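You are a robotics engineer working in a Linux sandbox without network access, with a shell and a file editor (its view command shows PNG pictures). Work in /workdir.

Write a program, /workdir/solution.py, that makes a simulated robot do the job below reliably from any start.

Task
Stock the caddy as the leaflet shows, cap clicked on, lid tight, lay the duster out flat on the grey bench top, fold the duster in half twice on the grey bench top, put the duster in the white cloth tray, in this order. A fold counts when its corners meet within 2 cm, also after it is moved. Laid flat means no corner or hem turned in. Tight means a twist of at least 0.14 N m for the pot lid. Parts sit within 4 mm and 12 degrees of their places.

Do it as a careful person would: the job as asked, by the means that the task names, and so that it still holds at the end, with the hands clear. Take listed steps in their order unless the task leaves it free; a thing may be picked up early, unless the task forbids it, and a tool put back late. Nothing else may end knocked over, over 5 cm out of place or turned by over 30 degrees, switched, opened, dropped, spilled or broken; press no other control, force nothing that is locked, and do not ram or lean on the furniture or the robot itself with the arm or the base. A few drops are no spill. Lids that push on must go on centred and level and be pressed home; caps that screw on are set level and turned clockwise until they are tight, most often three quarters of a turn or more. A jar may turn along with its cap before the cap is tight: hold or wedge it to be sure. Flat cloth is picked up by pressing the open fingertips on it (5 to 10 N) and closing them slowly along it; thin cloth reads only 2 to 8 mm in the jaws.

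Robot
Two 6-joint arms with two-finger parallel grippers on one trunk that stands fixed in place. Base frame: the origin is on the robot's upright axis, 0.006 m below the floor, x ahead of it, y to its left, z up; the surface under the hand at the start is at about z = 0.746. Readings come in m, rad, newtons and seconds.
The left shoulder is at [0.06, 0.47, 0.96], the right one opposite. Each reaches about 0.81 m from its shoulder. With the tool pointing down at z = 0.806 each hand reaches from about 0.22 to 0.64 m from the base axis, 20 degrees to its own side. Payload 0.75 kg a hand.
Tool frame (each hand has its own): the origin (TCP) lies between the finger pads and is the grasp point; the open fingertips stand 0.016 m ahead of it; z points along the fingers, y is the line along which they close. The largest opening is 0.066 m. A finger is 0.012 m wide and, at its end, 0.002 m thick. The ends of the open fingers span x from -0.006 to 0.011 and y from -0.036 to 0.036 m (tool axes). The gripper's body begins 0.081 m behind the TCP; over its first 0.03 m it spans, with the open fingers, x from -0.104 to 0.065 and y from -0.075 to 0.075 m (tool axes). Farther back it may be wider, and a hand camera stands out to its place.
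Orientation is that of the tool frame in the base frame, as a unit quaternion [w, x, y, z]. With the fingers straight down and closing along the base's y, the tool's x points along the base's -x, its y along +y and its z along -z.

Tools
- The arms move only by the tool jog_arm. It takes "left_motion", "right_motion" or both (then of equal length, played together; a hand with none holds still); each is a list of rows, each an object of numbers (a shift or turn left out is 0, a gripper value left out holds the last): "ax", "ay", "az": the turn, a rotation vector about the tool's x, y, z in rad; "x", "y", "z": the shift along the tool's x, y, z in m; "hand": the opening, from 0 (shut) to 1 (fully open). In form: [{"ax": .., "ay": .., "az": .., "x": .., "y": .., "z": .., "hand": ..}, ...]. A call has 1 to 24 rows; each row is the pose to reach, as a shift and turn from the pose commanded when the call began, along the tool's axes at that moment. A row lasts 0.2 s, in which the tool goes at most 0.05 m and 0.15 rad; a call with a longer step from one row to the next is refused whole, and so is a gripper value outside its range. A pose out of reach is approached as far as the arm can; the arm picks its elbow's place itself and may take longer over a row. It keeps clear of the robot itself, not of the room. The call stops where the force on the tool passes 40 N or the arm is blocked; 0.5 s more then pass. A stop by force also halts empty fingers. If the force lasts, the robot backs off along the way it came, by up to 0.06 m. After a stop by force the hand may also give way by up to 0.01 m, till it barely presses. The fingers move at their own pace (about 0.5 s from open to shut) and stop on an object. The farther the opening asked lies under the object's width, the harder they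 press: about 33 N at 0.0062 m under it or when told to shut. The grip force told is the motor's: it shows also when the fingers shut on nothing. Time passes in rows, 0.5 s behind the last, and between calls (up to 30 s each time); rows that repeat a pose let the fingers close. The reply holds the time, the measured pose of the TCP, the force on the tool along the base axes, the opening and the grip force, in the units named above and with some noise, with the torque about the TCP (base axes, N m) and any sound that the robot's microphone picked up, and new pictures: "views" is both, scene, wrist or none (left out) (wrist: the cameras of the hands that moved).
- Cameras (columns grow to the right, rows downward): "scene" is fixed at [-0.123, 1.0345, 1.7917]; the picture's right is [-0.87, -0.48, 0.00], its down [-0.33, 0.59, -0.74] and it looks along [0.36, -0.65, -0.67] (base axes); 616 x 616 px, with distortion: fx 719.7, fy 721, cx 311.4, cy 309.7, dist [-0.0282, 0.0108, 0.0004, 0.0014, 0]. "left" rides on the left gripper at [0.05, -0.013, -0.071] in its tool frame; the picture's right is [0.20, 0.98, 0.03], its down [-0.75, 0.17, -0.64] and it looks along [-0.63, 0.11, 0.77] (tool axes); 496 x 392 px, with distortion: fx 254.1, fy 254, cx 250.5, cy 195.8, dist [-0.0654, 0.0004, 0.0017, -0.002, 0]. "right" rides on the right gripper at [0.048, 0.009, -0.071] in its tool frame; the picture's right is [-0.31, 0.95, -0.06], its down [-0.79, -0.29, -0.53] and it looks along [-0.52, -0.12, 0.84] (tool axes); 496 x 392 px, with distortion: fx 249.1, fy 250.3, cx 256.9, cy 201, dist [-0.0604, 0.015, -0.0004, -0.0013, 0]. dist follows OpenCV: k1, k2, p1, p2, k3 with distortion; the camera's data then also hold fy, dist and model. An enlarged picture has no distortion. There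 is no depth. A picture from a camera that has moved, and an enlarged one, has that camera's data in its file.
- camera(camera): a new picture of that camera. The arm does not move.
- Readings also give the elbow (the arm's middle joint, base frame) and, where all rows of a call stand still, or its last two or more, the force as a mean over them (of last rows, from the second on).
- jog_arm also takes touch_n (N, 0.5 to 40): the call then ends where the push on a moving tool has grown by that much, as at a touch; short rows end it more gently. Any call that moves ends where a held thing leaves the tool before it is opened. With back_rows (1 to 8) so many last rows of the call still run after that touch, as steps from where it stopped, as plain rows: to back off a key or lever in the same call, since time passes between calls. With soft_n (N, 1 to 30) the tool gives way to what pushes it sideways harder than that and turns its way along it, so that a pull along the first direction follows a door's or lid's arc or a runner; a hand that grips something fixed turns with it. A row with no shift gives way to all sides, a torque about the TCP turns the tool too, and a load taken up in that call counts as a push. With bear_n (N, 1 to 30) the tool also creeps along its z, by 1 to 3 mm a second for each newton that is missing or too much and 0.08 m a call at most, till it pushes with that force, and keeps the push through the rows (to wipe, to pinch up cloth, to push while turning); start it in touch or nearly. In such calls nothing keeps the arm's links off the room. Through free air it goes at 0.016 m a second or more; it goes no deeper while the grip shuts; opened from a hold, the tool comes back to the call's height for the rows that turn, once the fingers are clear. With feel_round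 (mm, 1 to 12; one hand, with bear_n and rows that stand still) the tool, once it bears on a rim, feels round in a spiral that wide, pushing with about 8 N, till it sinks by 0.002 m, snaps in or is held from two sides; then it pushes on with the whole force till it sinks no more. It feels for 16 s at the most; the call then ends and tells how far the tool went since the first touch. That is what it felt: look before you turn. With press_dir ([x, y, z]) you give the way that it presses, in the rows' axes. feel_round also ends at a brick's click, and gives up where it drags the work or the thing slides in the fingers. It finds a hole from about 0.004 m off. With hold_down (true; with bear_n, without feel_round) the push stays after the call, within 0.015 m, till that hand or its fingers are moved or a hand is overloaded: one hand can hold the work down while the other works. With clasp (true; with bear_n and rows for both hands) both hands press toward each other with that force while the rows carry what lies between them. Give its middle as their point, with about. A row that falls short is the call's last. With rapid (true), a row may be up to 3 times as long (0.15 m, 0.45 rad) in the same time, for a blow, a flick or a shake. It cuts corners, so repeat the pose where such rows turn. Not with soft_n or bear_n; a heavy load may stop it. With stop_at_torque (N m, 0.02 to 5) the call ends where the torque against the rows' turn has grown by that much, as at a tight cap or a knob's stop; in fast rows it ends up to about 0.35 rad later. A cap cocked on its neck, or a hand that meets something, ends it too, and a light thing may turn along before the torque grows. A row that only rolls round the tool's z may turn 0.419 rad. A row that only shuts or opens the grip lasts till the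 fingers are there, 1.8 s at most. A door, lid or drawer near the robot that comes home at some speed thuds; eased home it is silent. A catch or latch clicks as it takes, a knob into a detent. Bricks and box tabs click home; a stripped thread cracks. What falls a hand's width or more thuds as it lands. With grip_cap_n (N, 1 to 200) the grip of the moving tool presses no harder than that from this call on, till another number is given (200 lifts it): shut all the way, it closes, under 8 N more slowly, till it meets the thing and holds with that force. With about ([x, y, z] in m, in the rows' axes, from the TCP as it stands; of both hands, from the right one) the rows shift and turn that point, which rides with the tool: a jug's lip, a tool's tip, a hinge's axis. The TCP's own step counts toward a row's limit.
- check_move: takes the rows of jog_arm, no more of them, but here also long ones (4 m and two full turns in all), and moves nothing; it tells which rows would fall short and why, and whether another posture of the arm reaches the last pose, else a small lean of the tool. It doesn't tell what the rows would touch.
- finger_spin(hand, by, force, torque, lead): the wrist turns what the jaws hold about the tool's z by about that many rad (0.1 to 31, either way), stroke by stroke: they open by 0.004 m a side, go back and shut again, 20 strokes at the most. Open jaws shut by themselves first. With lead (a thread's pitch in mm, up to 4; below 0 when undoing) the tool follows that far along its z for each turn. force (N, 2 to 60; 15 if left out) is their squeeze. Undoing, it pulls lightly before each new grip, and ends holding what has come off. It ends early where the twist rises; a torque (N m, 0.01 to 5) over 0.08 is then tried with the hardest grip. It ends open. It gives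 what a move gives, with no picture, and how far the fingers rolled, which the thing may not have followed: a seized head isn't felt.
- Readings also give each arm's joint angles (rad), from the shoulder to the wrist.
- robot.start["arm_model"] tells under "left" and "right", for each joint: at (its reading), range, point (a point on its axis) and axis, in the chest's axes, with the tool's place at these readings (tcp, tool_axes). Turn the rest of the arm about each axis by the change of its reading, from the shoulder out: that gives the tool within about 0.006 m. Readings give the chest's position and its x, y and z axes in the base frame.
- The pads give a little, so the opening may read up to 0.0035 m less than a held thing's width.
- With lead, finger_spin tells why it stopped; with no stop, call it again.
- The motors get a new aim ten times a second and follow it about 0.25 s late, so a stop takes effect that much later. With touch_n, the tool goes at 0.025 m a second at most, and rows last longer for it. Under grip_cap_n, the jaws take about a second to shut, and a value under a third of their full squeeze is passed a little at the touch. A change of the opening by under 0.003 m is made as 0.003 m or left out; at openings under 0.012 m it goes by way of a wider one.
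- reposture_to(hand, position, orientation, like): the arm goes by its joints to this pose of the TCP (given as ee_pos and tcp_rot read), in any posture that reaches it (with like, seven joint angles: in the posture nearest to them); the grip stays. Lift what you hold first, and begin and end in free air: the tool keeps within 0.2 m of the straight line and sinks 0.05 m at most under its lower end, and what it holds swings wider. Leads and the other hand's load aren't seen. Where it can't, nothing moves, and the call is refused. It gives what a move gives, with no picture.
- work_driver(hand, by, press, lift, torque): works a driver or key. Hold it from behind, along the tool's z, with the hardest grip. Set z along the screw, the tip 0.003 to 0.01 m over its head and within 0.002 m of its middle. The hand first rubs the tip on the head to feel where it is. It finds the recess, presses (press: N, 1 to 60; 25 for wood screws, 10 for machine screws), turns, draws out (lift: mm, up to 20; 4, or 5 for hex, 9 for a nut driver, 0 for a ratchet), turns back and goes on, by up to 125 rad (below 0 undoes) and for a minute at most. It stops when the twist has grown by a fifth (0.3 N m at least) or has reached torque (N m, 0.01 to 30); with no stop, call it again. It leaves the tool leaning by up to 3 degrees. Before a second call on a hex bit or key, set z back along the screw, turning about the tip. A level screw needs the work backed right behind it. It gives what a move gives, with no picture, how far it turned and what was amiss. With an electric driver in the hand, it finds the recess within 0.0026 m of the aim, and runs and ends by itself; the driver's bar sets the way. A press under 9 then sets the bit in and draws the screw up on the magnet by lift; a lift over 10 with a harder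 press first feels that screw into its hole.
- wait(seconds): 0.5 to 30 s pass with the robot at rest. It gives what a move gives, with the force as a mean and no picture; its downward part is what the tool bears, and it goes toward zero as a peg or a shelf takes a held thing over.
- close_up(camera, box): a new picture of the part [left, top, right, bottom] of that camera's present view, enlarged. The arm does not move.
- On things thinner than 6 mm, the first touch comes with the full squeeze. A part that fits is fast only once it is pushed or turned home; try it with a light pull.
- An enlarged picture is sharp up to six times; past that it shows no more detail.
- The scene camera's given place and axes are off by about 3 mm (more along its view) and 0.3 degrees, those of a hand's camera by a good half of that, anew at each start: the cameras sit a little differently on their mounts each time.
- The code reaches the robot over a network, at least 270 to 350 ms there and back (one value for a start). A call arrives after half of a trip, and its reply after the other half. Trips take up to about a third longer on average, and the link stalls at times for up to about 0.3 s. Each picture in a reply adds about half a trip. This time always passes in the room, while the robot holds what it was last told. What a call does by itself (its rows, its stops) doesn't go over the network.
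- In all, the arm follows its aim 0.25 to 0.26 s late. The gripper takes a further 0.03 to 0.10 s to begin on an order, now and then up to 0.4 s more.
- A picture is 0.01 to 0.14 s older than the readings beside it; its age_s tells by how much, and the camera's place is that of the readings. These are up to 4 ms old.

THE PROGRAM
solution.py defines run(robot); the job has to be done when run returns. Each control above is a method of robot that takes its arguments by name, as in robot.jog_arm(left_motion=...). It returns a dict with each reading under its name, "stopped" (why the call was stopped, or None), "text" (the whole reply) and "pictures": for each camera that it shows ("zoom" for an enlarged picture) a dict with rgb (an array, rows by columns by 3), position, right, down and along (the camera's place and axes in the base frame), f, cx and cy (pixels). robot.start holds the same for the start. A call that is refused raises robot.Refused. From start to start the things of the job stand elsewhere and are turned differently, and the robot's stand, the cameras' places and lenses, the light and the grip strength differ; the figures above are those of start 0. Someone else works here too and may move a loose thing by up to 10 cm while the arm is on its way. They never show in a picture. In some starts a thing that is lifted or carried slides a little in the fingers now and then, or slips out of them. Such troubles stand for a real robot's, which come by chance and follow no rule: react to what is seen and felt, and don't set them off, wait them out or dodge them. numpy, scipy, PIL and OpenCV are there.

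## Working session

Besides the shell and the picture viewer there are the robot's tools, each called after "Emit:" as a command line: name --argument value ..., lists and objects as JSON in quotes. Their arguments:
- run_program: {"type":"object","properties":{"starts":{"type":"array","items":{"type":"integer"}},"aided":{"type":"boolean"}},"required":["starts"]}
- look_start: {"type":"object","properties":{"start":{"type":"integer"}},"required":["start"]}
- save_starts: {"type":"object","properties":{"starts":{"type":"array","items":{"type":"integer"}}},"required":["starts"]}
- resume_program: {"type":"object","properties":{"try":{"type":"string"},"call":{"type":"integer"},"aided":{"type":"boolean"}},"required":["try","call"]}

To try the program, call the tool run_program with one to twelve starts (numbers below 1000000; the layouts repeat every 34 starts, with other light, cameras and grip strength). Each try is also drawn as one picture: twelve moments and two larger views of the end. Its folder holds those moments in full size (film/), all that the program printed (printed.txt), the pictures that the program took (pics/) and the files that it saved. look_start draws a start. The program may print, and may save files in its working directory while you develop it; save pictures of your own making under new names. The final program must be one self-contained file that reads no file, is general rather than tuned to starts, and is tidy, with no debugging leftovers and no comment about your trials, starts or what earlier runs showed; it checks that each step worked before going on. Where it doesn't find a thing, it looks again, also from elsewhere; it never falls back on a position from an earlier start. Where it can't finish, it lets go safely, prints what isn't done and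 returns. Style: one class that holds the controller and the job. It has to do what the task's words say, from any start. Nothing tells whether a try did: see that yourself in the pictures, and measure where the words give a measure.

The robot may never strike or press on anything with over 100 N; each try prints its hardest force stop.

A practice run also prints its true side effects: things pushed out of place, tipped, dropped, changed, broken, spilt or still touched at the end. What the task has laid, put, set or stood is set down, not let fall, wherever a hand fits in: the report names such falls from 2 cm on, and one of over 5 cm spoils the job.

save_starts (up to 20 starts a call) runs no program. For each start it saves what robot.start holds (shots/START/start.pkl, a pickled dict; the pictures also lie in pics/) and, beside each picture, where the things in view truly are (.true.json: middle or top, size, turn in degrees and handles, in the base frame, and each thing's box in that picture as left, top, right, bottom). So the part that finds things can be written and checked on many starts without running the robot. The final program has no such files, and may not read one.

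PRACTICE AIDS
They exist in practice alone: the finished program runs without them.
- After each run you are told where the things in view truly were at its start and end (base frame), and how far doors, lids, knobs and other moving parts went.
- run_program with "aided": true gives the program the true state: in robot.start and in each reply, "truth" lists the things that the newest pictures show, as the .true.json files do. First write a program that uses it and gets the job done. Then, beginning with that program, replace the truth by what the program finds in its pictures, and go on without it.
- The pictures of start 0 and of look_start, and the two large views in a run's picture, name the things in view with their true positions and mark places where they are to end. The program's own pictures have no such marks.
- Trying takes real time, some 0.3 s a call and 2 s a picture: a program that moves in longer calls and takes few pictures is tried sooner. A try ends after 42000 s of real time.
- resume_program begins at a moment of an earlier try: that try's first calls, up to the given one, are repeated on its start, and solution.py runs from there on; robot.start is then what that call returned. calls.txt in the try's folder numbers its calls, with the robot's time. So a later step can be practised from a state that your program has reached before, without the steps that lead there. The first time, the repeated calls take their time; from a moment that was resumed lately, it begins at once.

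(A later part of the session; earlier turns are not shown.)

View /workdir/tmp/a.png

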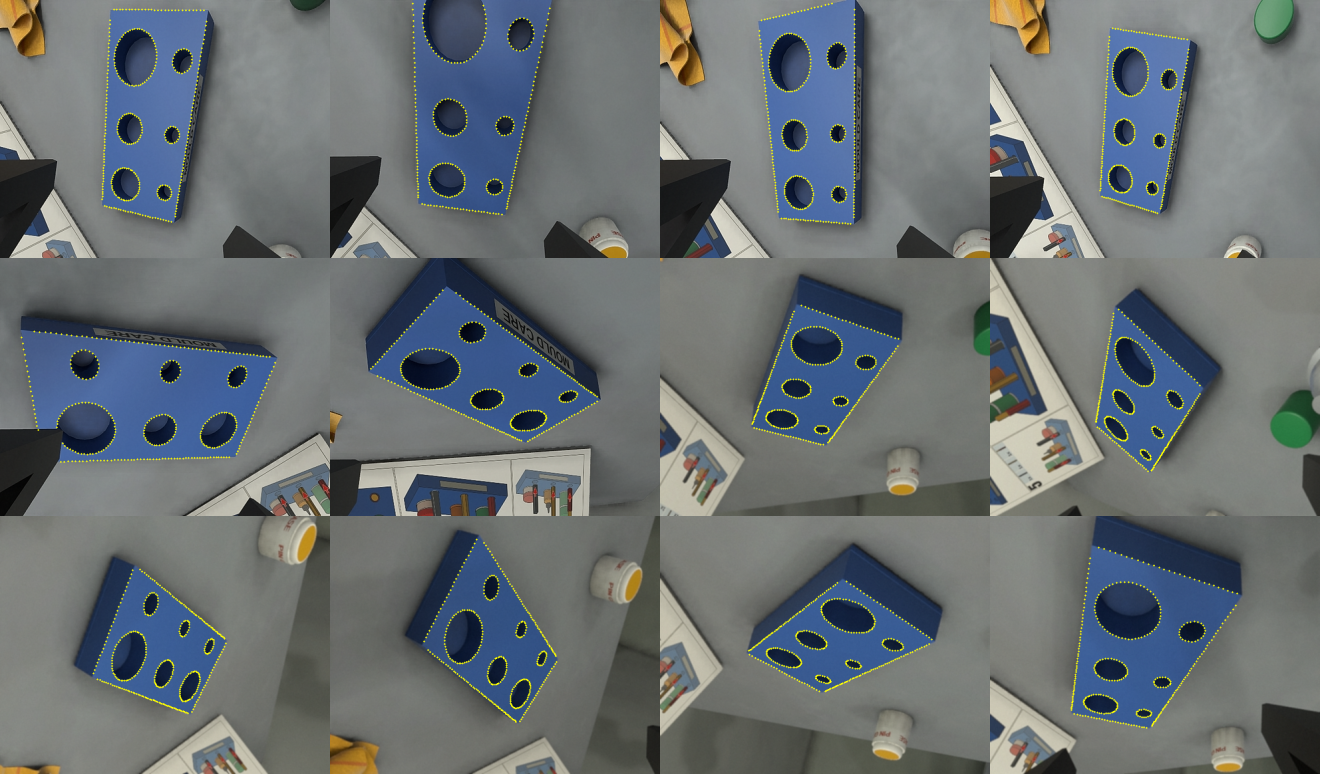

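```bash
cd /workdir; sed -i "s/        if k=='tool rest' and c=='right'/        if len(h)<20: continue\n        if k=='tool rest' and c=='right'/" tmp/col.py; python3 tmp/col.py 2>&1 | tail -20
```

```text
bench        102 [0.9  0.92 1.   1.1  1.2 ] [0.84 0.91 0.99 1.06 1.09] [119.87 134.3  156.73 201.05 220.16]
care caddy   80 [207.98 209.5  215.39 222.39 224.85] [0.43 0.47 0.57 0.65 0.69] [0.45 0.58 1.02 1.29 1.43]
spray can    34 [122.2  128.05 137.23 145.72 147.84] [0.37 0.39 0.45 0.59 0.62] [0.36 0.37 0.5  0.64 0.72]
grease pot   57 [30.24 34.05 38.13 44.49 46.86] [0.38 0.48 0.64 0.79 0.82] [0.99 1.11 1.31 1.51 1.58]
oil bottle   70 [18.23 21.41 27.87 34.35 39.38] [0.55 0.58 0.7  0.8  0.85] [0.51 0.52 0.73 0.92 1.15]
wire brush   56 [349.31 353.02 361.41 370.79 372.39] [0.43 0.47 0.57 0.66 0.68] [0.8  0.87 1.05 1.28 1.45]
brass rod    65 [28.29 29.94 35.74 42.58 46.03] [0.38 0.41 0.5  0.64 0.69] [0.63 0.7  0.95 1.25 1.33]
can cap      73 [122.6  126.72 135.99 144.83 149.82] [0.33 0.34 0.43 0.53 0.57] [0.46 0.58 0.9  1.09 1.16]
duster       86 [35.71 36.72 42.45 48.69 52.38] [0.52 0.56 0.64 0.74 0.77] [0.88 0.96 1.19 1.35 1.57]
tool rest    59 [25.4  27.48 32.93 38.98 40.32] [0.34 0.36 0.42 0.51 0.59] [0.65 0.79 1.09 1.33 1.42]
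cloth tray   43 [ 10.35  15.46  75.   282.55 340.42] [0.01 0.02 0.05 0.1  0.17] [0.98 1.1  1.59 1.82 1.93]
pot lid      80 [-11.01  -7.54   1.87  12.27  14.28] [0.46 0.5  0.62 0.75 0.77] [0.49 0.93 1.25 1.53 1.57]
```

View /workdir/tmp/a.png

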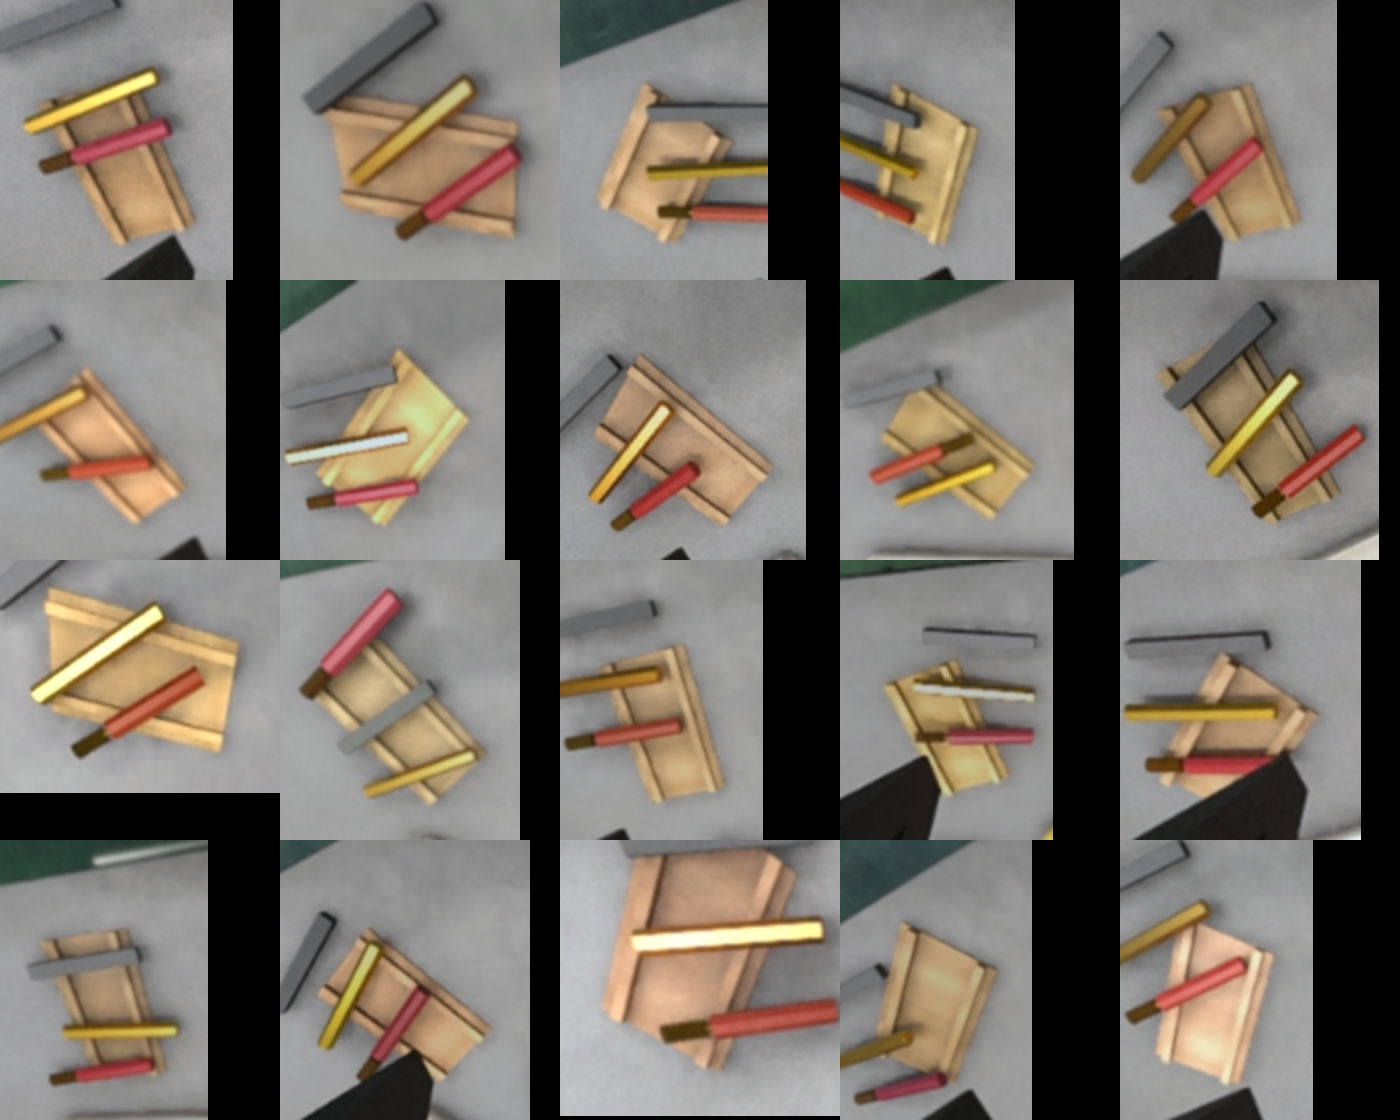

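```bash
cd /workdir; cat > tmp/prof.py <<'E'
import sys; sys.path[:0]=['/workdir/dev','/workdir/tmp']
from vis0 import *
from mont import mont
from scipy.optimize import least_squares
L=lambda i:load(f'runs/003_start3/pics/{i:03d}_zoom.png');z0=.738
br=onplane(L(1),[[551,325]],z0)[0];bl=onplane(L(3),[[256,575]],z0)[0];u=unit(br-bl);print(br,bl,np.linalg.norm(br-bl))
p=L(1);d=rays(p,[[380,33]])[0];tr=p['position']+d*((br-p['position'])@u)/(d@u);v=tr-br;print('top',v*1000,np.linalg.norm(v))
n=np.cross(u,v)
p=L(2)
for uv in ([1087-616,8],[1155-616,124],[985-616,289],[905-616,164]):
    d=rays(p,[uv])[0];x=p['position']+d*((br-p['position'])@n)/(d@n)-(br+bl)/2;print('panel',x@u*1000,x@unit(v)*1000)
s=616/500
def rings(i,base,top,H,R):
    p=L(i);c=onplane(p,[np.array(top)*s],z0+H)[0];c[2]=z0
    o=cv2.resize(p['rgb'][...,::-1],None,fx=3,fy=3,interpolation=cv2.INTER_CUBIC);o=np.clip((o/255.)**.7*255,0,255).astype(np.uint8);a=np.linspace(0,6.283,50)
    for z,r in R:
        for q in project(p,c+np.c_[r*np.cos(a),r*np.sin(a),0*a+z]/1000): cv2.circle(o,tuple(np.round(q*3+1).astype(int)),1,(255,0,255),-1)
    m=(project(p,c+UP*H/2)*3).astype(int);return o[max(0,m[1]-450):m[1]+450,max(0,m[0]-230):m[0]+230]
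mont([rings(7,0,(371.5,245),.101,[(0,17.5),(25,17.5),(72,17.5),(78,17.5),(101,5)]),rings(10,0,(236.5,145),.1,[(0,14),(62,14),(70,7.5),(80,7.5),(100,1.5)]),rings(9,0,(268.5,74.5),.052,[(0,22),(42,22),(50,19.5),(52,17)])],'tmp/a.png',3)
E
python3 tmp/prof.py
```

```text
[0.67 0.05 0.74] [0.73 0.47 0.74] 0.41928175254492606
top [144.55 -21.56 267.02] 0.3044027545699588
panel 199.44275011033918 99.20255904204379
panel 199.23246458708783 30.954406177310542
panel 60.74847766776356 30.605761064637424
panel 61.21040786337245 100.74799986900636
```

View /workdir/tmp/a.png

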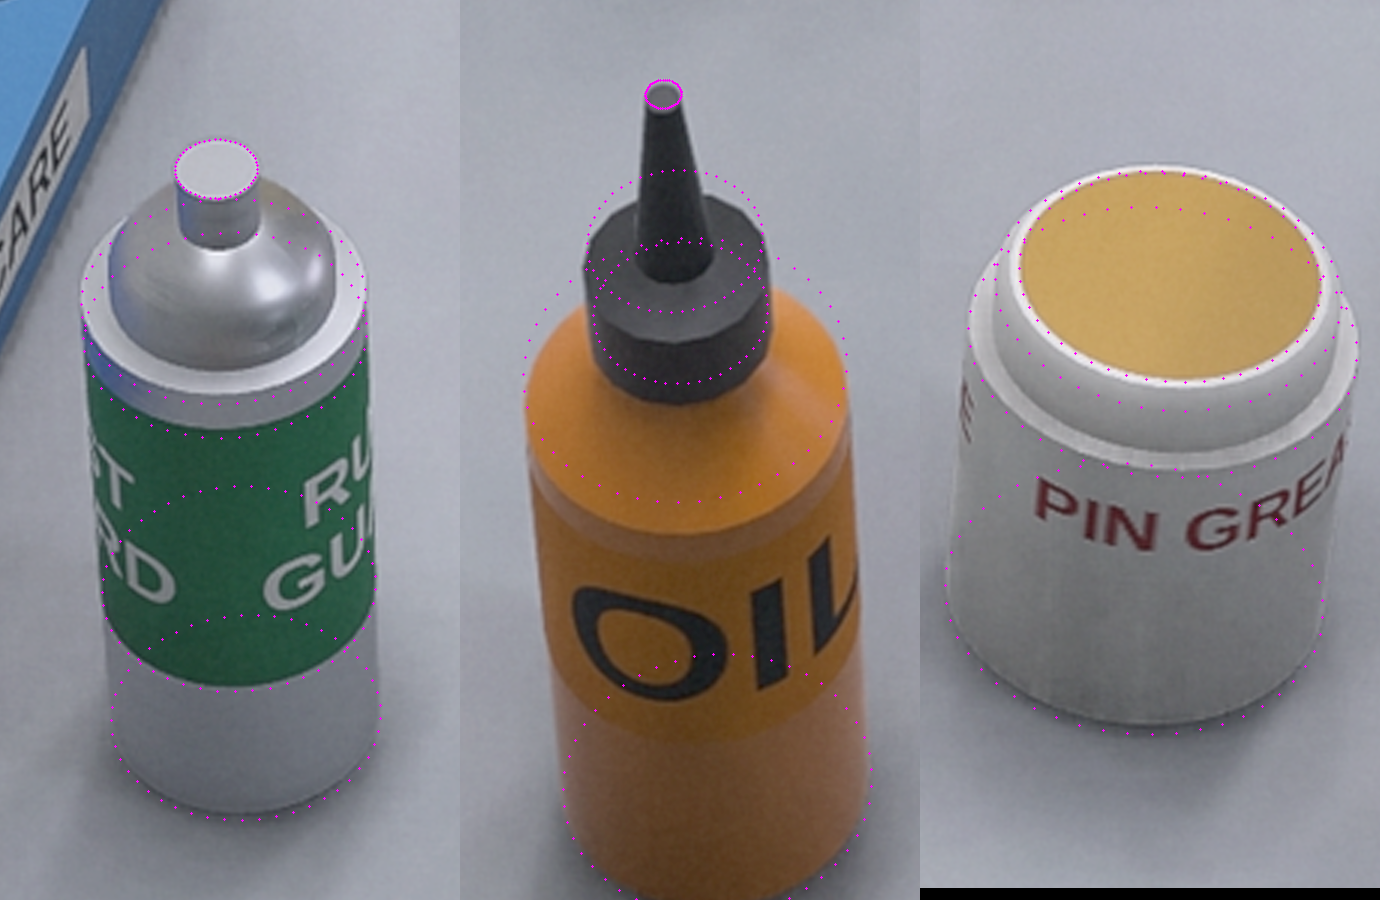

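```bash
cd /workdir; mkdir -p src; cat > src/10_head.py <<'E'
"""Stock the mould care caddy, then spread, fold and put away the duster.

All lengths are in metres and all poses are 4 x 4 matrices.  The work frame is
the base frame as the scene camera sees it; both arms are calibrated into it by
looking at the caddy, whose shape is known.
"""
import itertools

import cv2
import numpy as np
from scipy import ndimage
from scipy.optimize import least_squares

EX, EY, UP = np.eye(3)
HANDS = ("left", "right")
OTHER = {"left": "right", "right": "left"}

# The arms.  The left one counts its three rolling joints the other way round.
SENSE = {"left": -1.0, "right": 1.0}
SHOULDER = {"left": np.array([0.06, 0.47, 0.96]), "right": np.array([0.06, -0.47, 0.96])}
UPPER_ARM, FOREARM, HAND_LENGTH, ELBOW_SET = 0.30586, 0.3, 0.19975, 0.19595
JOINTS = [0, 1, 3, 4, 5, 6]
JOINT_LOW = np.array([-2.2, -1.2, 0.42, -2.85, 0.22, -2.85])
JOINT_HIGH = np.array([2.2, 1.17, 2.6, 2.85, 2.0, 2.85])
FRICTION_LAG = np.array([0.004, 0.016, 0.012, 0.006, 0.007, 0.007])
GRAVITY_LAG = np.array([0.0, 0.008, 0.008, 0.0, 0.0, 0.0])
OPENING = 0.066
TIP = 0.016

# The things.  Each has its origin in the middle of its foot and z along its axis.
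BENCH_HEIGHT = 0.74
BENCH_SIZE = (1.18, 0.68)
TRAY_SIZE = (0.24, 0.19, 0.025)
REST_SIZE = (0.08, 0.13, 0.012)
LEAFLET_WIDTH = 0.42
LEAFLET_RISE = np.array([0.0, 0.146, 0.267])
CADDY_SIZE = (0.19, 0.096, 0.03)
CADDY_FLOOR = 0.004
HOLES = {"pot": (0.058, 0.018, 0.023), "oil": (-0.005, 0.018, 0.01485),
         "can": (-0.064, 0.018, 0.01835), "stone": (0.058, -0.031, 0.00935),
         "rod": (-0.005, -0.031, 0.00785), "brush": (-0.064, -0.031, 0.00835)}
RADIUS = {"can": 0.0175, "oil": 0.014, "pot": 0.022, "cap": 0.0175, "lid": 0.0235,
          "brush": 0.007, "rod": 0.006, "stone": 0.006}
HEIGHT = {"can": 0.101, "oil": 0.1, "pot": 0.052, "cap": 0.027, "lid": 0.0125,
          "brush": 0.112, "rod": 0.11, "stone": 0.1}
# Coloured bands: radius, from, to, colour, whether the lower and the upper face have it too.
BANDS = {"can": [(0.0176, 0.025, 0.074, "green", False, False)],
         "oil": [(0.014, 0.001, 0.058, "orange", True, True)],
         "pot": [(0.017, 0.052, 0.052, "yellow", False, True)],
         "cap": [(0.0175, 0.0, 0.0265, "green", True, True)],
         "lid": [(0.0235, 0.0, 0.012, "red", True, True)]}
# Colours after white balance: hue and its tolerance in degrees, least saturation.
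HUES = {"blue": (216, 26, 0.28), "green": (136, 32, 0.2), "red": (1, 22, 0.33),
        "orange": (28, 19, 0.38), "yellow": (42, 21, 0.3), "wood": (34, 24, 0.2)}


# ---------------------------------------------------------------- geometry

def unit(v):
    v = np.asarray(v, float)
    return v / (np.linalg.norm(v, axis=-1, keepdims=True) + 1e-12)


def length(v):
    return np.linalg.norm(v, axis=-1)


def flat(v):
    return np.asarray(v) * [1.0, 1.0, 0.0]


def bearing(v):
    return np.arctan2(v[1], v[0])


def heading(angle):
    return np.stack([np.cos(angle), np.sin(angle), np.zeros_like(angle, float)], -1)


def wrap(angle):
    return (angle + np.pi) % (2 * np.pi) - np.pi


def ramp(value, start, end):
    return np.clip((value - start) / (end - start), 0.0, 1.0)


def turn(vector):
    return cv2.Rodrigues(np.array(vector, float))[0]


def turn_vector(rotation):
    axis = (rotation - rotation.T)[[2, 0, 1], [1, 2, 0]] / 2
    cosine = (np.trace(rotation) - 1) / 2
    if cosine < -0.9:
        return cv2.Rodrigues(np.array(rotation))[0].ravel()
    return unit(axis) * np.arctan2(length(axis), cosine) if length(axis) > 1e-4 else axis


def about_z(angle):
    c, s = np.cos(angle), np.sin(angle)
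    return np.array([[c, -s, 0.0], [s, c, 0.0], [0.0, 0.0, 1.0]])


def about_y(angle):
    c, s = np.cos(angle), np.sin(angle)
    return np.array([[c, 0.0, s], [0.0, 1.0, 0.0], [-s, 0.0, c]])


def swing(start, end):
    """The shortest rotation that takes one direction to another."""
    axis = np.cross(unit(start), unit(end))
    return turn(unit(axis) * np.arctan2(length(axis), unit(start) @ unit(end)))


def pose(rotation, place):
    result = np.eye(4)
    result[:3, :3], result[:3, 3] = rotation, place
    return result


def inverse(frame):
    return pose(frame[:3, :3].T, -frame[:3, 3] @ frame[:3, :3])


def carry(frame, points):
    return np.asarray(points) @ frame[:3, :3].T + frame[:3, 3]


def shifted(frame, by):
    return pose(frame[:3, :3], frame[:3, 3] + by)


def hinge(rotation, pivot):
    return pose(rotation, pivot - rotation @ pivot)


def nudge(six):
    return pose(turn(six[:3]), six[3:6])


def six_of(frame):
    return np.r_[turn_vector(frame[:3, :3]), frame[:3, 3]]


def between(start, end, part):
    return start @ nudge(part * six_of(inverse(start) @ end))


def pointing_down(yaw, lean=0.0, toward=None):
    """A tool orientation: the camera faces along yaw, the fingers lean toward a bearing."""
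    side = np.cross(heading(yaw if toward is None else toward), UP)
    return turn(lean * side) @ about_z(yaw) @ np.diag([-1.0, 1.0, -1.0])


def box_corners(size):
    """The corners of a box that stands on the origin, the upper four first, clockwise."""
    signs = [(1, 1), (1, -1), (-1, -1), (-1, 1)]
    return np.array([[x / 2, y / 2, z] for z in (1, 0) for x, y in signs]) * size


def segment_gap(points, start, end):
    along = end - start
    part = np.clip(((points - start) * along).sum(-1) / ((along ** 2).sum(-1) + 1e-12), 0, 1)
    return length(points - start - part[..., None] * along)


def arm_frames(hand, q):
    """The elbow's place and the tool's pose at these joint angles."""
    sense = SENSE[hand]
    waist = about_z(sense * q[0])
    forearm = waist @ about_y(q[1] + q[2])
    tool = forearm @ about_z(sense * q[3]) @ about_y(q[4]) @ about_z(sense * q[5])
    elbow = SHOULDER[hand] + UPPER_ARM * waist @ about_y(q[1] + ELBOW_SET)[:, 2]
    return elbow, pose(tool, elbow + FOREARM * forearm[:, 2] + HAND_LENGTH * tool[:, 2])


def forward(hand, q):
    return arm_frames(hand, q)[1]


def backward(hand, tool):
    """Joint angles for a tool pose, elbow up; out of reach the arm comes out straight."""
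    sense = SENSE[hand]
    wrist = tool[:3, 3] - HAND_LENGTH * tool[:3, 2] - SHOULDER[hand]
    cosine = (wrist @ wrist - UPPER_ARM ** 2 - FOREARM ** 2) / (2 * UPPER_ARM * FOREARM)
    bend = np.arccos(min(max(cosine, -1.0), 1.0))
    rise = (np.arctan2(np.hypot(wrist[0], wrist[1]), wrist[2])
            - np.arctan2(FOREARM * np.sin(bend), UPPER_ARM + FOREARM * np.cos(bend)))
    rest = (about_z(bearing(wrist)) @ about_y(rise + bend)).T @ tool[:3, :3]
    return np.array([sense * bearing(wrist), rise - ELBOW_SET, bend + ELBOW_SET,
                     sense * bearing(rest[:, 2]), np.arccos(min(max(rest[2, 2], -1.0), 1.0)),
                     sense * np.arctan2(rest[2, 1], -rest[2, 0])])


def point_rates(hand, q, point=(0.0, 0.0, 0.0)):
    """How a point that rides with the tool moves with each joint."""
    here = carry(forward(hand, q), point)
    return np.array([carry(forward(hand, q + 1e-5 * step), point) - here for step in np.eye(6)]).T / 1e-5


def joint_room(q):
    """How far a posture stays inside the range that the arm works well in."""
    return min((q - JOINT_LOW).min(), (JOINT_HIGH - q).min())

E
cat > src/20_vision.py <<'E'

# ---------------------------------------------------------------- pictures

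def camera_pose(picture):
    left, _, right = np.linalg.svd(np.array([picture["right"], picture["down"], picture["along"]]).T)
    return pose(left @ right, picture["position"])


def make_view(picture, frame, grey):
    """A picture freed of distortion and scaled so that the bench is about (1, 1, 1)."""
    lens = np.array([[picture["f"], 0, picture["cx"]],
                     [0, picture.get("fy", picture["f"]), picture["cy"]], [0, 0, 1]])
    image = np.ascontiguousarray(picture["rgb"])
    if "dist" in picture:
        image = cv2.undistort(image, lens, np.array(picture["dist"], float))
    image = cv2.GaussianBlur((image / grey).astype(np.float32), (0, 0), 0.8)
    return {"frame": frame, "eye": frame[:3, 3], "lens": lens, "image": image,
            "hsv": cv2.cvtColor(image, cv2.COLOR_RGB2HSV), "size": np.array(image.shape[1::-1])}


def project(view, points):
    seen = (np.asarray(points) - view["eye"]) @ view["frame"][:3, :3] @ view["lens"].T
    return seen[..., :2] / np.maximum(seen[..., 2:], 1e-6)


def sight_lines(view, pixels):
    pixels = np.asarray(pixels, float)
    ones = np.ones(pixels.shape[:-1] + (1,))
    return np.concatenate([pixels, ones], -1) @ np.linalg.inv(view["lens"]).T @ view["frame"][:3, :3].T


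def on_level(view, pixels, height):
    lines = sight_lines(view, pixels)
    return view["eye"] + lines * (height - view["eye"][2]) / np.minimum(lines[..., 2:], -1e-3)


def in_picture(view, pixels, margin=2):
    return ((pixels >= margin) & (pixels < view["size"] - margin)).all(-1)


def sample(image, pixels):
    """The image at a two-dimensional array of pixel positions; 0 outside of it."""
    return cv2.remap(image, np.clip(pixels, -9, 9999).astype(np.float32), None, cv2.INTER_LINEAR)


def tint(view, colour):
    """How well each pixel fits a colour, from 0 to 1."""
    if colour not in view:
        hue, saturation, value = cv2.split(view["hsv"])
        if colour == "black":
            share = ramp(value, 0.48, 0.34) * ramp(saturation * value, 0.14, 0.08)
        elif colour == "white":
            share = ramp(value, 1.05, 1.35) * ramp(saturation, 0.3, 0.18)
        elif colour == "grey":
            share = ramp(value, 0.45, 0.62) * ramp(saturation, 0.2, 0.1)
        else:
            middle, spread, least = HUES[colour]
            share = (ramp(np.abs((hue - middle + 180) % 360 - 180), spread + 4, spread - 4)
                     * ramp(saturation, least - 0.07, least + 0.07) * ramp(saturation * value, 0.03, 0.08))
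            if colour == "blue":
                share = share * saturation * value
                strong = share[share > 0.15]
                share = np.minimum(share / (np.percentile(strong, 80) if strong.size > 30 else 1.0), 1.2)
        view[colour] = share.astype(np.float32)
    return view[colour]


def level_grid(centre, half, cell):
    """Points on a level square; the first index runs along y, the second along x."""
    steps = np.arange(-round(half / cell), round(half / cell) + 1) * cell
    x, y = np.meshgrid(steps, steps)
    return np.stack([x, y, 0 * x], -1) + centre


def match_pattern(chart, grid, pattern, half, yaws):
    """For each yaw the best place of a level pattern in a chart: (score, pose), the best first."""
    local = level_grid(np.zeros(3), half, grid[0, 1, 0] - grid[0, 0, 0])
    found = []
    for yaw in yaws:
        x, y, _ = np.moveaxis(local @ about_z(yaw), -1, 0)
        weights = pattern(x, y).astype(np.float32)
        score = cv2.filter2D(chart.astype(np.float32), -1, weights / weights[weights > 0].sum(),
                             borderType=cv2.BORDER_CONSTANT)
        best = np.unravel_index(score.argmax(), score.shape)
        found.append((score[best], pose(about_z(yaw), grid[best])))
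    return sorted(found, key=lambda entry: -entry[0])


def outside_box(x, y, size):
    return np.maximum(np.abs(x) - size[0] / 2, np.abs(y) - size[1] / 2)


def caddy_pattern(x, y):
    out = outside_box(x, y, CADDY_SIZE)
    holes = np.any([np.hypot(x - a, y - b) < r for a, b, r in HOLES.values()], 0)
    return np.where(holes, -2.0, np.where(out < 0, 1.0, -0.8 * (out < 0.012)))


def line_outline(start, end, colour, step=0.002):
    parts = np.linspace(0.04, 0.96, max(2, int(length(end - start) / step)))[:, None]
    return start + parts * (end - start), np.tile(unit(end - start), (len(parts), 1)), colour


def arc_outline(centre, radius, start, end, colour, step=0.002):
    angles = np.linspace(start, end, max(4, int(abs(end - start) * radius / step)), endpoint=False)
    return centre + radius * heading(angles), heading(angles + np.sign(end - start) * np.pi / 2), colour


def caddy_outline(eye):
    """Edges are given as points, directions and the colour that the eye sees on their left."""
    top = box_corners(CADDY_SIZE)[:4]
    return ([arc_outline(np.array([x, y, CADDY_SIZE[2]]), r, 2 * np.pi, 0, "blue", 0.0025)
             for x, y, r in HOLES.values()]
            + [line_outline(top[i], top[i - 1], "blue", 0.004) for i in range(4)])


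def band_outline(bands, eye):
    """The borders of coloured bands round the z axis, as they are seen from the eye."""
    edges = []
    for radius, low, high, colour, low_face, high_face in bands:
        front = bearing(eye)
        half = np.arccos(min(1.0, radius / (np.hypot(eye[0], eye[1]) + 1e-9)))
        left, right = front - half, front + half
        wall = half > 0.1 and high > low
        if wall:
            edges.append(line_outline(radius * heading(right) + low * UP, radius * heading(right) + high * UP, colour))
            edges.append(line_outline(radius * heading(left) + high * UP, radius * heading(left) + low * UP, colour))
        if high_face and eye[2] > high:
            edges.append(arc_outline(high * UP, radius, right, (left if wall else right) + 2 * np.pi, colour))
        elif wall:
            edges.append(arc_outline(high * UP, radius, right, left, colour))
        if low_face and eye[2] < low:
            edges.append(arc_outline(low * UP, radius, left, right - 2 * np.pi, colour))
        elif wall:
            edges.append(arc_outline(low * UP, radius, left, right, colour))
    return edges


def trace_edges(view, frame, edges, reach):
    """Look across each model edge for the true one.

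    Gives the model points, the normals of the planes through the eye and the
    edges found, and a weight that is 0 where nothing was found.
    """
    local = np.vstack([edge[0] for edge in edges])
    colours = np.concatenate([[edge[2]] * len(edge[0]) for edge in edges])
    points = carry(frame, local)
    pixels = project(view, points)
    along = unit(project(view, points + 1e-4 * np.vstack([edge[1] for edge in edges]) @ frame[:3, :3].T) - pixels)
    outward = np.stack([-along[:, 1], along[:, 0]], -1)
    span = max(2.5, reach * view["lens"][0, 0] / np.median(length(points - view["eye"])))
    step = max(0.5, span / 30)
    gap = max(1, round(2.0 / step))
    count = int(span / step)
    offsets = np.arange(-count - gap, count + gap + 1) * step
    across = pixels[:, None] + offsets[:, None] * outward[:, None]
    slope = length(np.gradient(sample(view["image"], across), axis=1))[:, gap:-gap] / min(step, 1.0)
    score = np.sqrt(slope)
    for colour in set(colours) - {"any"}:
        share = sample(tint(view, colour), across[colours == colour])
        score[colours == colour] *= ramp(share[:, :-2 * gap] - share[:, 2 * gap:], 0.03, 0.5)
    offsets = offsets[gap:-gap]
    best = (score * (1 - 0.4 * (offsets / span) ** 2)).argmax(1)
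    rows = np.arange(len(best))
    near = slope * (np.abs(offsets - offsets[best][:, None]) <= max(2.5, step))
    near = np.maximum(near - 0.6 * near.max(1, keepdims=True), 1e-12)
    found = pixels + outward * ((near * offsets).sum(1) / near.sum(1))[:, None]
    weight = ramp(score[rows, best], 0.08, 0.16) * in_picture(view, found, 4)
    planes = unit(np.cross(sight_lines(view, found), sight_lines(view, found + along)))
    return local, planes, weight


def fit_pose(views, outline, start, spread, reaches, pivot=(0.0, 0.0, 0.0), noise=0.001):
    """Fit a thing's pose to its edges in some views.

    spread tells how far the pose may be from start: three turns about the pivot
    and three shifts, in the thing's own axes.  Gives the pose, for each view the
    share of the outline that was found, and the information matrix.
    """
    six, spread = np.zeros(6), np.maximum(spread, 1e-6)
    to_pivot = pose(np.eye(3), pivot)
    frame, shares, information = start, [0.0] * len(views), np.eye(6)
    for reach in reaches:
        traces = []
        for index, view in enumerate(views):
            edges = outline(carry(inverse(frame), view["eye"]))
            if edges:
                traces.append((index, view, *trace_edges(view, frame, edges, reach)))
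        for _ in range(4):
            information, pull = np.diag(spread ** -2.0), -six / spread ** 2
            for index, view, local, planes, weight in traces:
                error = ((carry(frame, local) - view["eye"]) * planes).sum(1)
                pixel = length(frame[:3, 3] - view["eye"]) / view["lens"][0, 0]
                shares[index] = np.mean((weight > 0.3) & (np.abs(error) < 0.0005 + 0.7 * pixel))
                weight = weight / (1 + (error / (0.3 * reach + 0.3 * pixel)) ** 2) ** 2 / noise ** 2
                normals = planes @ frame[:3, :3]
                rates = np.hstack([np.cross(local - pivot, normals), normals])
                information += rates.T @ (rates * weight[:, None])
                pull -= rates.T @ (weight * error)
            six = six + np.linalg.solve(information, pull)
            frame = start @ to_pivot @ nudge(six) @ inverse(to_pivot)
    return frame, np.array(shares), information


def align_caddy(view, guess):
    """The caddy's pose in a view whose own orientation may be some degrees off."""
    chart = cv2.resize(np.minimum(tint(view, "blue"), 1), None, fx=0.25, fy=0.25, interpolation=cv2.INTER_AREA)
    pixels = np.stack(np.meshgrid(np.arange(chart.shape[1]), np.arange(chart.shape[0])), -1) * 4 + 1.5
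    middle = carry(guess, CADDY_SIZE[2] * UP) - view["eye"]
    centred = hinge(swing(middle, sight_lines(view, view["size"] / 2)), view["eye"])
    lines, pad, trials = sight_lines(view, pixels), 60, []
    for roll, nearer in itertools.product(np.arange(-4, 5) * 0.045, (-0.02, 0.0, 0.02)):
        frame = centred @ hinge(turn(unit(middle) * roll), view["eye"]) @ shifted(guess, unit(middle) * nearer)
        eye, local = carry(inverse(frame), view["eye"]), lines @ frame[:3, :3]
        spots = eye + local * (CADDY_SIZE[2] - eye[2]) / np.minimum(local[..., 2:], -1e-3)
        weights = caddy_pattern(spots[..., 0], spots[..., 1]).astype(np.float32)
        _, score, _, corner = cv2.minMaxLoc(cv2.matchTemplate(np.pad(chart - 0.4, pad), weights, cv2.TM_CCORR))
        ends = sight_lines(view, [view["size"] / 2, view["size"] / 2 + 4 * (np.array(corner) - pad)])
        trials.append((score, hinge(swing(*ends), view["eye"]) @ frame))
    start = max(trials, key=lambda trial: trial[0])[1]
    return fit_pose([view], caddy_outline, start, [0.05] * 3 + [0.02] * 3,
                    (0.006, 0.004, 0.003, 0.002, 0.001, 0.0005), noise=0.0002)

E
cat > src/30_control.py <<'E'

class Job:
    """The controller of both arms and the job that they do."""

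    def __init__(self, robot):
        self.robot = robot
        self.now = dict(robot.start)
        pictures = robot.start["pictures"]
        self.wide = dict(pictures)
        self.grey = {name: np.full(3, 155.0) for name in pictures}
        self.scene_frame = camera_pose(pictures["scene"])
        self.q = {hand: self.read_joints(hand) for hand in HANDS}
        self.aim = {hand: self.q[hand] - GRAVITY_LAG for hand in HANDS}
        self.lag = {hand: {1: GRAVITY_LAG - FRICTION_LAG, -1: GRAVITY_LAG + FRICTION_LAG} for hand in HANDS}
        self.stand = {hand: np.eye(4) for hand in HANDS}
        self.zero = {hand: np.zeros(6) for hand in HANDS}
        self.mount = {hand: inverse(self.tool(hand)) @ camera_pose(pictures[hand]) for hand in HANDS}
        self.level = BENCH_HEIGHT
        self.place = {}
        self.held = {hand: None for hand in HANDS}
        self.stocked = set()

    # ------------------------------------------------------------ readings

    def call(self, control, **arguments):
        reply = getattr(self.robot, control)(**arguments)
        self.now.update(reply)
        for hand in HANDS:
            if hand + "_ee_pos" in reply:
                self.q[hand] = self.read_joints(hand)
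        return reply

    def read_joints(self, hand):
        """The joint readings, sharpened by the tool's position, which is told more finely."""
        q = np.array(self.now[hand + "_joint angles"])[JOINTS]
        rates = point_rates(hand, q)
        miss = np.array(self.now[hand + "_ee_pos"]) - forward(hand, q)[:3, 3]
        return q + rates.T @ np.linalg.solve(rates @ rates.T + 0.1 * np.eye(3), miss)

    def tool(self, hand, q=None):
        """Where the tool truly is, now or at these joint readings."""
        return self.stand[hand] @ forward(hand, (self.q[hand] if q is None else q) + self.zero[hand])

    def posture(self, hand, tool):
        """The joint readings at which the tool truly has this pose."""
        return backward(hand, inverse(self.stand[hand]) @ tool) - self.zero[hand]

    def width(self, hand):
        return self.now[hand + "_grip_width"]

    def force(self, hand):
        return np.array(self.now[hand + "_wrist_force"])

    # ------------------------------------------------------------ motion

    def lead(self, hand, path):
        """Aims that run ahead of a joint path by what friction will hold each joint back."""
        path = np.array(path)
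        lag = np.clip(self.q[hand] - self.aim[hand], self.lag[hand][1], self.lag[hand][-1])
        anchor, aims = self.q[hand].copy(), []
        for q in path:
            moved = np.abs(q - anchor) > 0.0006
            lag = np.where(moved, np.where(q > anchor, self.lag[hand][1], self.lag[hand][-1]), lag)
            anchor = np.where(moved, q, anchor)
            aims.append(q - lag)
        return np.array(aims)

    def play(self, aims, widths=None, **options):
        """Send joint aims for one or both arms as rows; gives the last reply."""
        count = max(len(path) for path in aims.values())
        frames = {hand: [forward(hand, q) for q in [self.aim[hand], *path] + [path[-1]] * (count - len(path))]
                  for hand, path in aims.items()}
        rows = {hand: [] for hand in aims}
        for i in range(count):
            steps = [six_of(inverse(path[i]) @ path[i + 1]) for path in frames.values()]
            pieces = int(max(max(length(step[:3]) / 0.148, length(step[3:]) / 0.049) for step in steps)) + 1
            for hand, path in frames.items():
                opening = (widths or {}).get(hand)
                opening = opening if opening is None else np.broadcast_to(opening, count)[i]
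                rows[hand] += [(between(path[i], path[i + 1], (k + 1) / pieces), opening) for k in range(pieces)]
        origin = {hand: path[0] for hand, path in frames.items()}
        total = len(next(iter(rows.values())))
        for chunk in np.array_split(np.arange(total), -(-total // 24)):
            motions = {}
            for hand in aims:
                motions[hand + "_motion"] = [self.row(inverse(origin[hand]) @ rows[hand][i][0], rows[hand][i][1])
                                             for i in chunk]
                origin[hand] = rows[hand][chunk[-1]][0]
            reply = self.call("jog_arm", **motions, **options)
            if reply["stopped"]:
                break
        for hand, path in aims.items():
            self.aim[hand] = self.q[hand] - GRAVITY_LAG if reply["stopped"] else np.array(path[-1])
        return reply

    @staticmethod
    def row(step, opening=None):
        row = dict(zip(("ax", "ay", "az", "x", "y", "z"), map(float, six_of(step))))
        if opening is not None:
            row["hand"] = float(np.clip(opening / OPENING, 0, 1))
        return row

    def follow(self, paths, widths=None, **options):
        """Move one or both arms along joint paths."""
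        return self.play({hand: self.lead(hand, path) for hand, path in paths.items()}, widths, **options)

    @staticmethod
    def eased(rows):
        """The parts of a way that its rows reach, with a soft start and end."""
        steps = np.r_[0.5, np.ones(max(0, int(np.ceil(rows - 1.25)))), 0.55, 0.2]
        return np.cumsum(steps) / steps.sum()

    def joint_path(self, hand, start, end, step=0.045):
        frames = [forward(hand, q) for q in np.linspace(start, end, 7)]
        moves = np.array([six_of(inverse(a) @ b) for a, b in zip(frames, frames[1:])])
        rows = max(6 * length(moves[:, :3]).max() / 0.14, 6 * length(moves[:, 3:]).max() / step,
                   np.abs(end - start).max() / 0.25)
        return [start + part * (end - start) for part in self.eased(rows)]

    def straight_path(self, hand, start, end, step=0.02):
        move = six_of(inverse(start) @ end)
        rows = max(length(move[:3]) / 0.12, length(move[3:]) / step)
        return [self.posture(hand, between(start, end, part)) for part in self.eased(rows)]

    def swing_to(self, goals):
        return self.follow({hand: self.joint_path(hand, self.q[hand], q) for hand, q in goals.items()})

    def slide(self, hand, goal, step=0.02, width=None, **options):
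        return self.follow({hand: self.straight_path(hand, self.tool(hand), goal, step)}, {hand: width}, **options)

    def settle(self, hand, goal, point=(0.0, 0.0, 0.0), within=0.0006, tries=6):
        """Work a point of the tool onto its goal, learning each joint's friction on the way."""
        for attempt in range(tries):
            tool, before = self.tool(hand), self.q[hand]
            miss = carry(goal, point) - carry(tool, point)
            askew = length(turn_vector(tool[:3, :3].T @ goal[:3, :3])) > 15 * within and attempt < 2
            if length(miss * [1, 1, 0.5]) < within and not askew:
                break
            change = self.posture(hand, goal) - before
            change[3:] *= askew & (np.abs(change[3:]) > 0.003)
            rates = point_rates(hand, before + self.zero[hand], point)
            change[:3] = np.linalg.solve(rates[:, :3].T @ rates[:, :3] + 2e-4 * np.eye(3),
                                         rates[:, :3].T @ (miss - rates[:, 3:] @ change[3:]))
            self.follow({hand: [before + change]})
            lag = self.q[hand] - self.aim[hand]
            for joint in np.flatnonzero(np.abs(change) > 0.0006):
                way = 1 if change[joint] > 0 else -1
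                self.lag[hand][way][joint] += np.clip(0.8 * (lag[joint] - self.lag[hand][way][joint]), -0.006, 0.006)

E
cat > src/40_look.py <<'E'
    # ------------------------------------------------------------ cameras

    def camera_frame(self, camera):
        return self.scene_frame if camera == "scene" else self.tool(camera) @ self.mount[camera]

    def wide_pixels(self, camera, points, frame=None):
        """Where points show in a camera's plain picture."""
        wide = self.wide[camera]
        seen = carry(inverse(self.camera_frame(camera) if frame is None else frame), points)
        slopes = np.clip(seen[:, :2] / np.maximum(seen[:, 2:], 1e-3), -1.5, 1.5)
        slopes *= 1 + wide.get("dist", [0.0])[0] * (slopes ** 2).sum(1, keepdims=True)
        return slopes * wide["f"] + [wide["cx"], wide["cy"]]

    def look(self, camera, points=None, margin=6):
        """A new view of a camera: all of it, or enlarged on some points."""
        if points is None:
            picture = self.call("camera", camera=camera)["pictures"][camera]
        else:
            size = np.array(self.wide[camera]["rgb"].shape[1::-1])
            pixels = np.clip(self.wide_pixels(camera, points), 0, size)
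            half = np.clip(np.ptp(pixels, axis=0) / 2 + margin, size / 12, size / 2 - 1)
            middle = np.clip((pixels.min(0) + pixels.max(0)) / 2, half, size - 1 - half)
            box = [int(value) for value in np.r_[middle - half, middle + half]]
            picture = self.call("close_up", camera=camera, box=box)["pictures"]["zoom"]
        return make_view(picture, self.camera_frame(camera), self.grey[camera])

    def balance(self, camera, centre):
        """Take a camera's white balance from the bench round a place."""
        view = make_view(self.wide[camera], camera_pose(self.wide[camera]), np.ones(3))
        colours = sample(view["image"], project(view, level_grid(centre, 0.25, 0.01))).reshape(-1, 3)
        value = colours.mean(1)
        plain = colours[(value > 0.55 * np.percentile(value, 85)) & (np.ptp(colours, axis=1) < 0.38 * value)]
        if len(plain) > 50:
            self.grey[camera] = np.median(plain, 0)

    def gaze(self, hand):
        """The direction, in tool axes, in which the hand's camera sees past the fingers."""
        tips = unit(TIP * UP - self.mount[hand][:3, 3])
        return about_y(0.2) @ unit(tips * [1, 0, 1])

    def viewing_pose(self, hand, target, rotation, distance):
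        return pose(rotation, target - rotation @ (self.gaze(hand) * distance + self.mount[hand][:3, 3]))

    def arm_spine(self, hand, q):
        """Points along an arm, with the radius that it has there."""
        elbow, tool = arm_frames(hand, q + self.zero[hand])
        wrist, body = carry(tool, [[0, 0, -HAND_LENGTH], [-0.02, 0, -0.1]])
        links = [(SHOULDER[hand] - 0.12 * UP, elbow, 0.06), (elbow, wrist, 0.055), (wrist, body, 0.09),
                 (body, tool[:3, 3], 0.045)]
        return np.vstack([np.c_[np.linspace(a, b, 7), np.full(7, radius)] for a, b, radius in links])

    def hidden(self, hand, q, points):
        """The share of some points that an arm would hide from the scene camera."""
        spine = self.arm_spine(hand, q)
        gaps = segment_gap(spine[:, None, :3], self.scene_frame[:3, 3], np.asarray(points)[None])
        return (gaps < spine[:, 3:]).any(0).mean()

    def resting_posture(self, hand, points=None, away_from=None):
        """A raised posture near the present one that hides little and leaves room for the other arm."""
        options = []
        for inward, reach in itertools.product(np.arange(-1.75, 0.6, 0.25), (0.22, 0.34, 0.46)):
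            way = SENSE[hand] * inward
            q = backward(hand, pose(pointing_down(way), SHOULDER[hand] + reach * heading(way) + 0.11 * UP))
            cost = 0.02 * np.abs(q - self.q[hand])[:3].sum()
            if points is not None:
                cost += self.hidden(hand, q, points)
            if away_from is not None:
                spine = self.arm_spine(hand, q)
                cost += 20 * max(0.0, 0.2 - (length(spine[:, None, :3] - away_from).min(1) - spine[:, 3]).min())
            options.append((cost, q))
        return min(options, key=lambda option: option[0])[1]

    # ------------------------------------------------------------ calibration

    def caddy_corners(self, frame=None, margin=0.0):
        frame = self.place["caddy"] if frame is None else frame
        return carry(frame, box_corners(np.array(CADDY_SIZE) + [2 * margin, 2 * margin, 0]))

    def search_caddy(self, camera):
        """The caddy's pose as a camera sees it, with the fit's information, or None."""
        view = self.look(camera)
        grid = level_grid(np.array([0.45, 0.0, self.level + CADDY_SIZE[2]]), 0.9, 0.004)[:, 90:-90]
        chart = sample(np.minimum(tint(view, "blue"), 1), project(view, grid))
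        tried = []
        for _, top in match_pattern(chart, grid, caddy_pattern, 0.125, np.arange(72) * np.pi / 36):
            guess = shifted(top, -CADDY_SIZE[2] * UP)
            if any(np.abs(self.caddy_corners(guess) - corners).max() < 0.05 for corners in tried):
                continue
            tried.append(self.caddy_corners(guess))
            frame, shares, information = align_caddy(self.look(camera, self.caddy_corners(guess, 0.015)), guess)
            if shares[0] > 0.55 and frame[2, 2] > 0.98:
                return frame, information
            if len(tried) == 4:
                break
        return None

    def find_caddy(self):
        """Find the caddy, and level the scene camera and take the bench's height by it."""
        area = level_grid(np.array([0.45, 0.1, self.level]), 0.5, 0.05)[:, 6:-5].reshape(-1, 3)
        for points in (area, area[area[:, 1] > 0.2], area[area[:, 1] < 0.2]):
            self.swing_to({hand: self.resting_posture(hand, points) for hand in HANDS})
            found = self.search_caddy("scene")
            if found:
                break
        else:
            raise RuntimeError("the caddy was not found")
        seen, information = inverse(self.scene_frame) @ found[0], found[1]
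        told = camera_pose(self.wide["scene"])
        root = np.linalg.cholesky(information).T

        def unpack(x):
            return told @ nudge(x[:6]), pose(about_z(bearing(found[0][:, 0]) + x[6]), found[0][:3, 3] + x[7:])

        def misfit(x):
            camera, caddy = unpack(x)
            return np.r_[root @ six_of(inverse(camera @ seen) @ caddy), x[:3] / 0.004, x[3:6] / 0.003]

        self.scene_frame, self.place["caddy"] = unpack(least_squares(misfit, np.zeros(10), x_scale=0.003).x)
        self.level = self.place["caddy"][2, 3]

    def calibration_postures(self, hand, count):
        """Raised postures, as unlike each other as can be, from which the hand sees the caddy."""
        random = np.random.default_rng(0)
        target = carry(self.place["caddy"], CADDY_SIZE[2] * UP)
        way, far = bearing(target - SHOULDER[hand]), length(flat(target - SHOULDER[hand]))
        blocker = self.arm_spine(OTHER[hand], self.q[OTHER[hand]])
        options = []
        for _ in range(2500):
            rotation = pointing_down(way + random.uniform(-1.7, 1.7), random.uniform(0, 1.2),
                                     way + random.uniform(-2.2, 2.2))
            tool = self.viewing_pose(hand, target, rotation, random.uniform(0.3, max(0.5, far - 0.2)))
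            q = self.posture(hand, tool)
            eye = carry(tool, self.mount[hand][:3, 3])
            if (joint_room(q) > 0.12 and abs(q[3]) < 1.3 and abs(q[5]) < 1.9 and unit(eye - target)[2] > 0.42
                    and self.clearance(tool) > 0.07 and tool[2, 3] > self.level + 0.21
                    and (segment_gap(blocker[:, :3], eye, target) > blocker[:, 3] + 0.05).all()):
                options.append(q)
        if len(options) < count:
            return []
        options = np.array(options)
        spread = options * [2.0, 2.0, 1.5, 1.0, 1.5, 0.8]
        chosen = [length(options - self.q[hand]).argmin()]
        while len(chosen) < count:
            chosen.append(length(spread[:, None] - spread[chosen]).min(1).argmax())
        tour = [chosen.pop(0)]
        while chosen:
            tour.append(chosen.pop(np.abs(options[chosen] - options[tour[-1]]).max(1).argmin()))
        return options[tour]

    def calibrate(self, hand):
        """Find how an arm stands, where its joints' zeros lie and how its camera sits."""
        mount, sightings = self.mount[hand], []
        spread = np.array([0.005, 0.005, 0.02, 0.008, 0.008, 0.004, 0.008, 0.008, 0.05, 0.04, 0.05,
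                           0.002, 0.002, 0.002, 0.0015, 0.0015, 0.002])

        def adopt(x):
            x = x * spread
            self.stand[hand] = shifted(hinge(turn(x[:3]), SHOULDER[hand]), x[3:6])
            self.zero[hand], self.mount[hand] = np.r_[0.0, x[6:11]], mount @ nudge(x[11:])

        def misfit(x):
            adopt(x)
            return np.concatenate([root @ six_of(inverse(self.tool(hand, q) @ self.mount[hand] @ seen) @ caddy)
                                   for q, seen, root, caddy in sightings] + [x])

        x = np.zeros(len(spread))
        for q in self.calibration_postures(hand, 7):
            self.travel(hand, q)
            view = self.look(hand, self.caddy_corners(), 14 if len(sightings) > 1 else 34)
            frame, shares, information = align_caddy(view, self.place["caddy"])
            self.note('calib', hand, shares, (frame - self.place["caddy"])[:3, 3] * 1000)  #D
            if shares[0] > 0.55:
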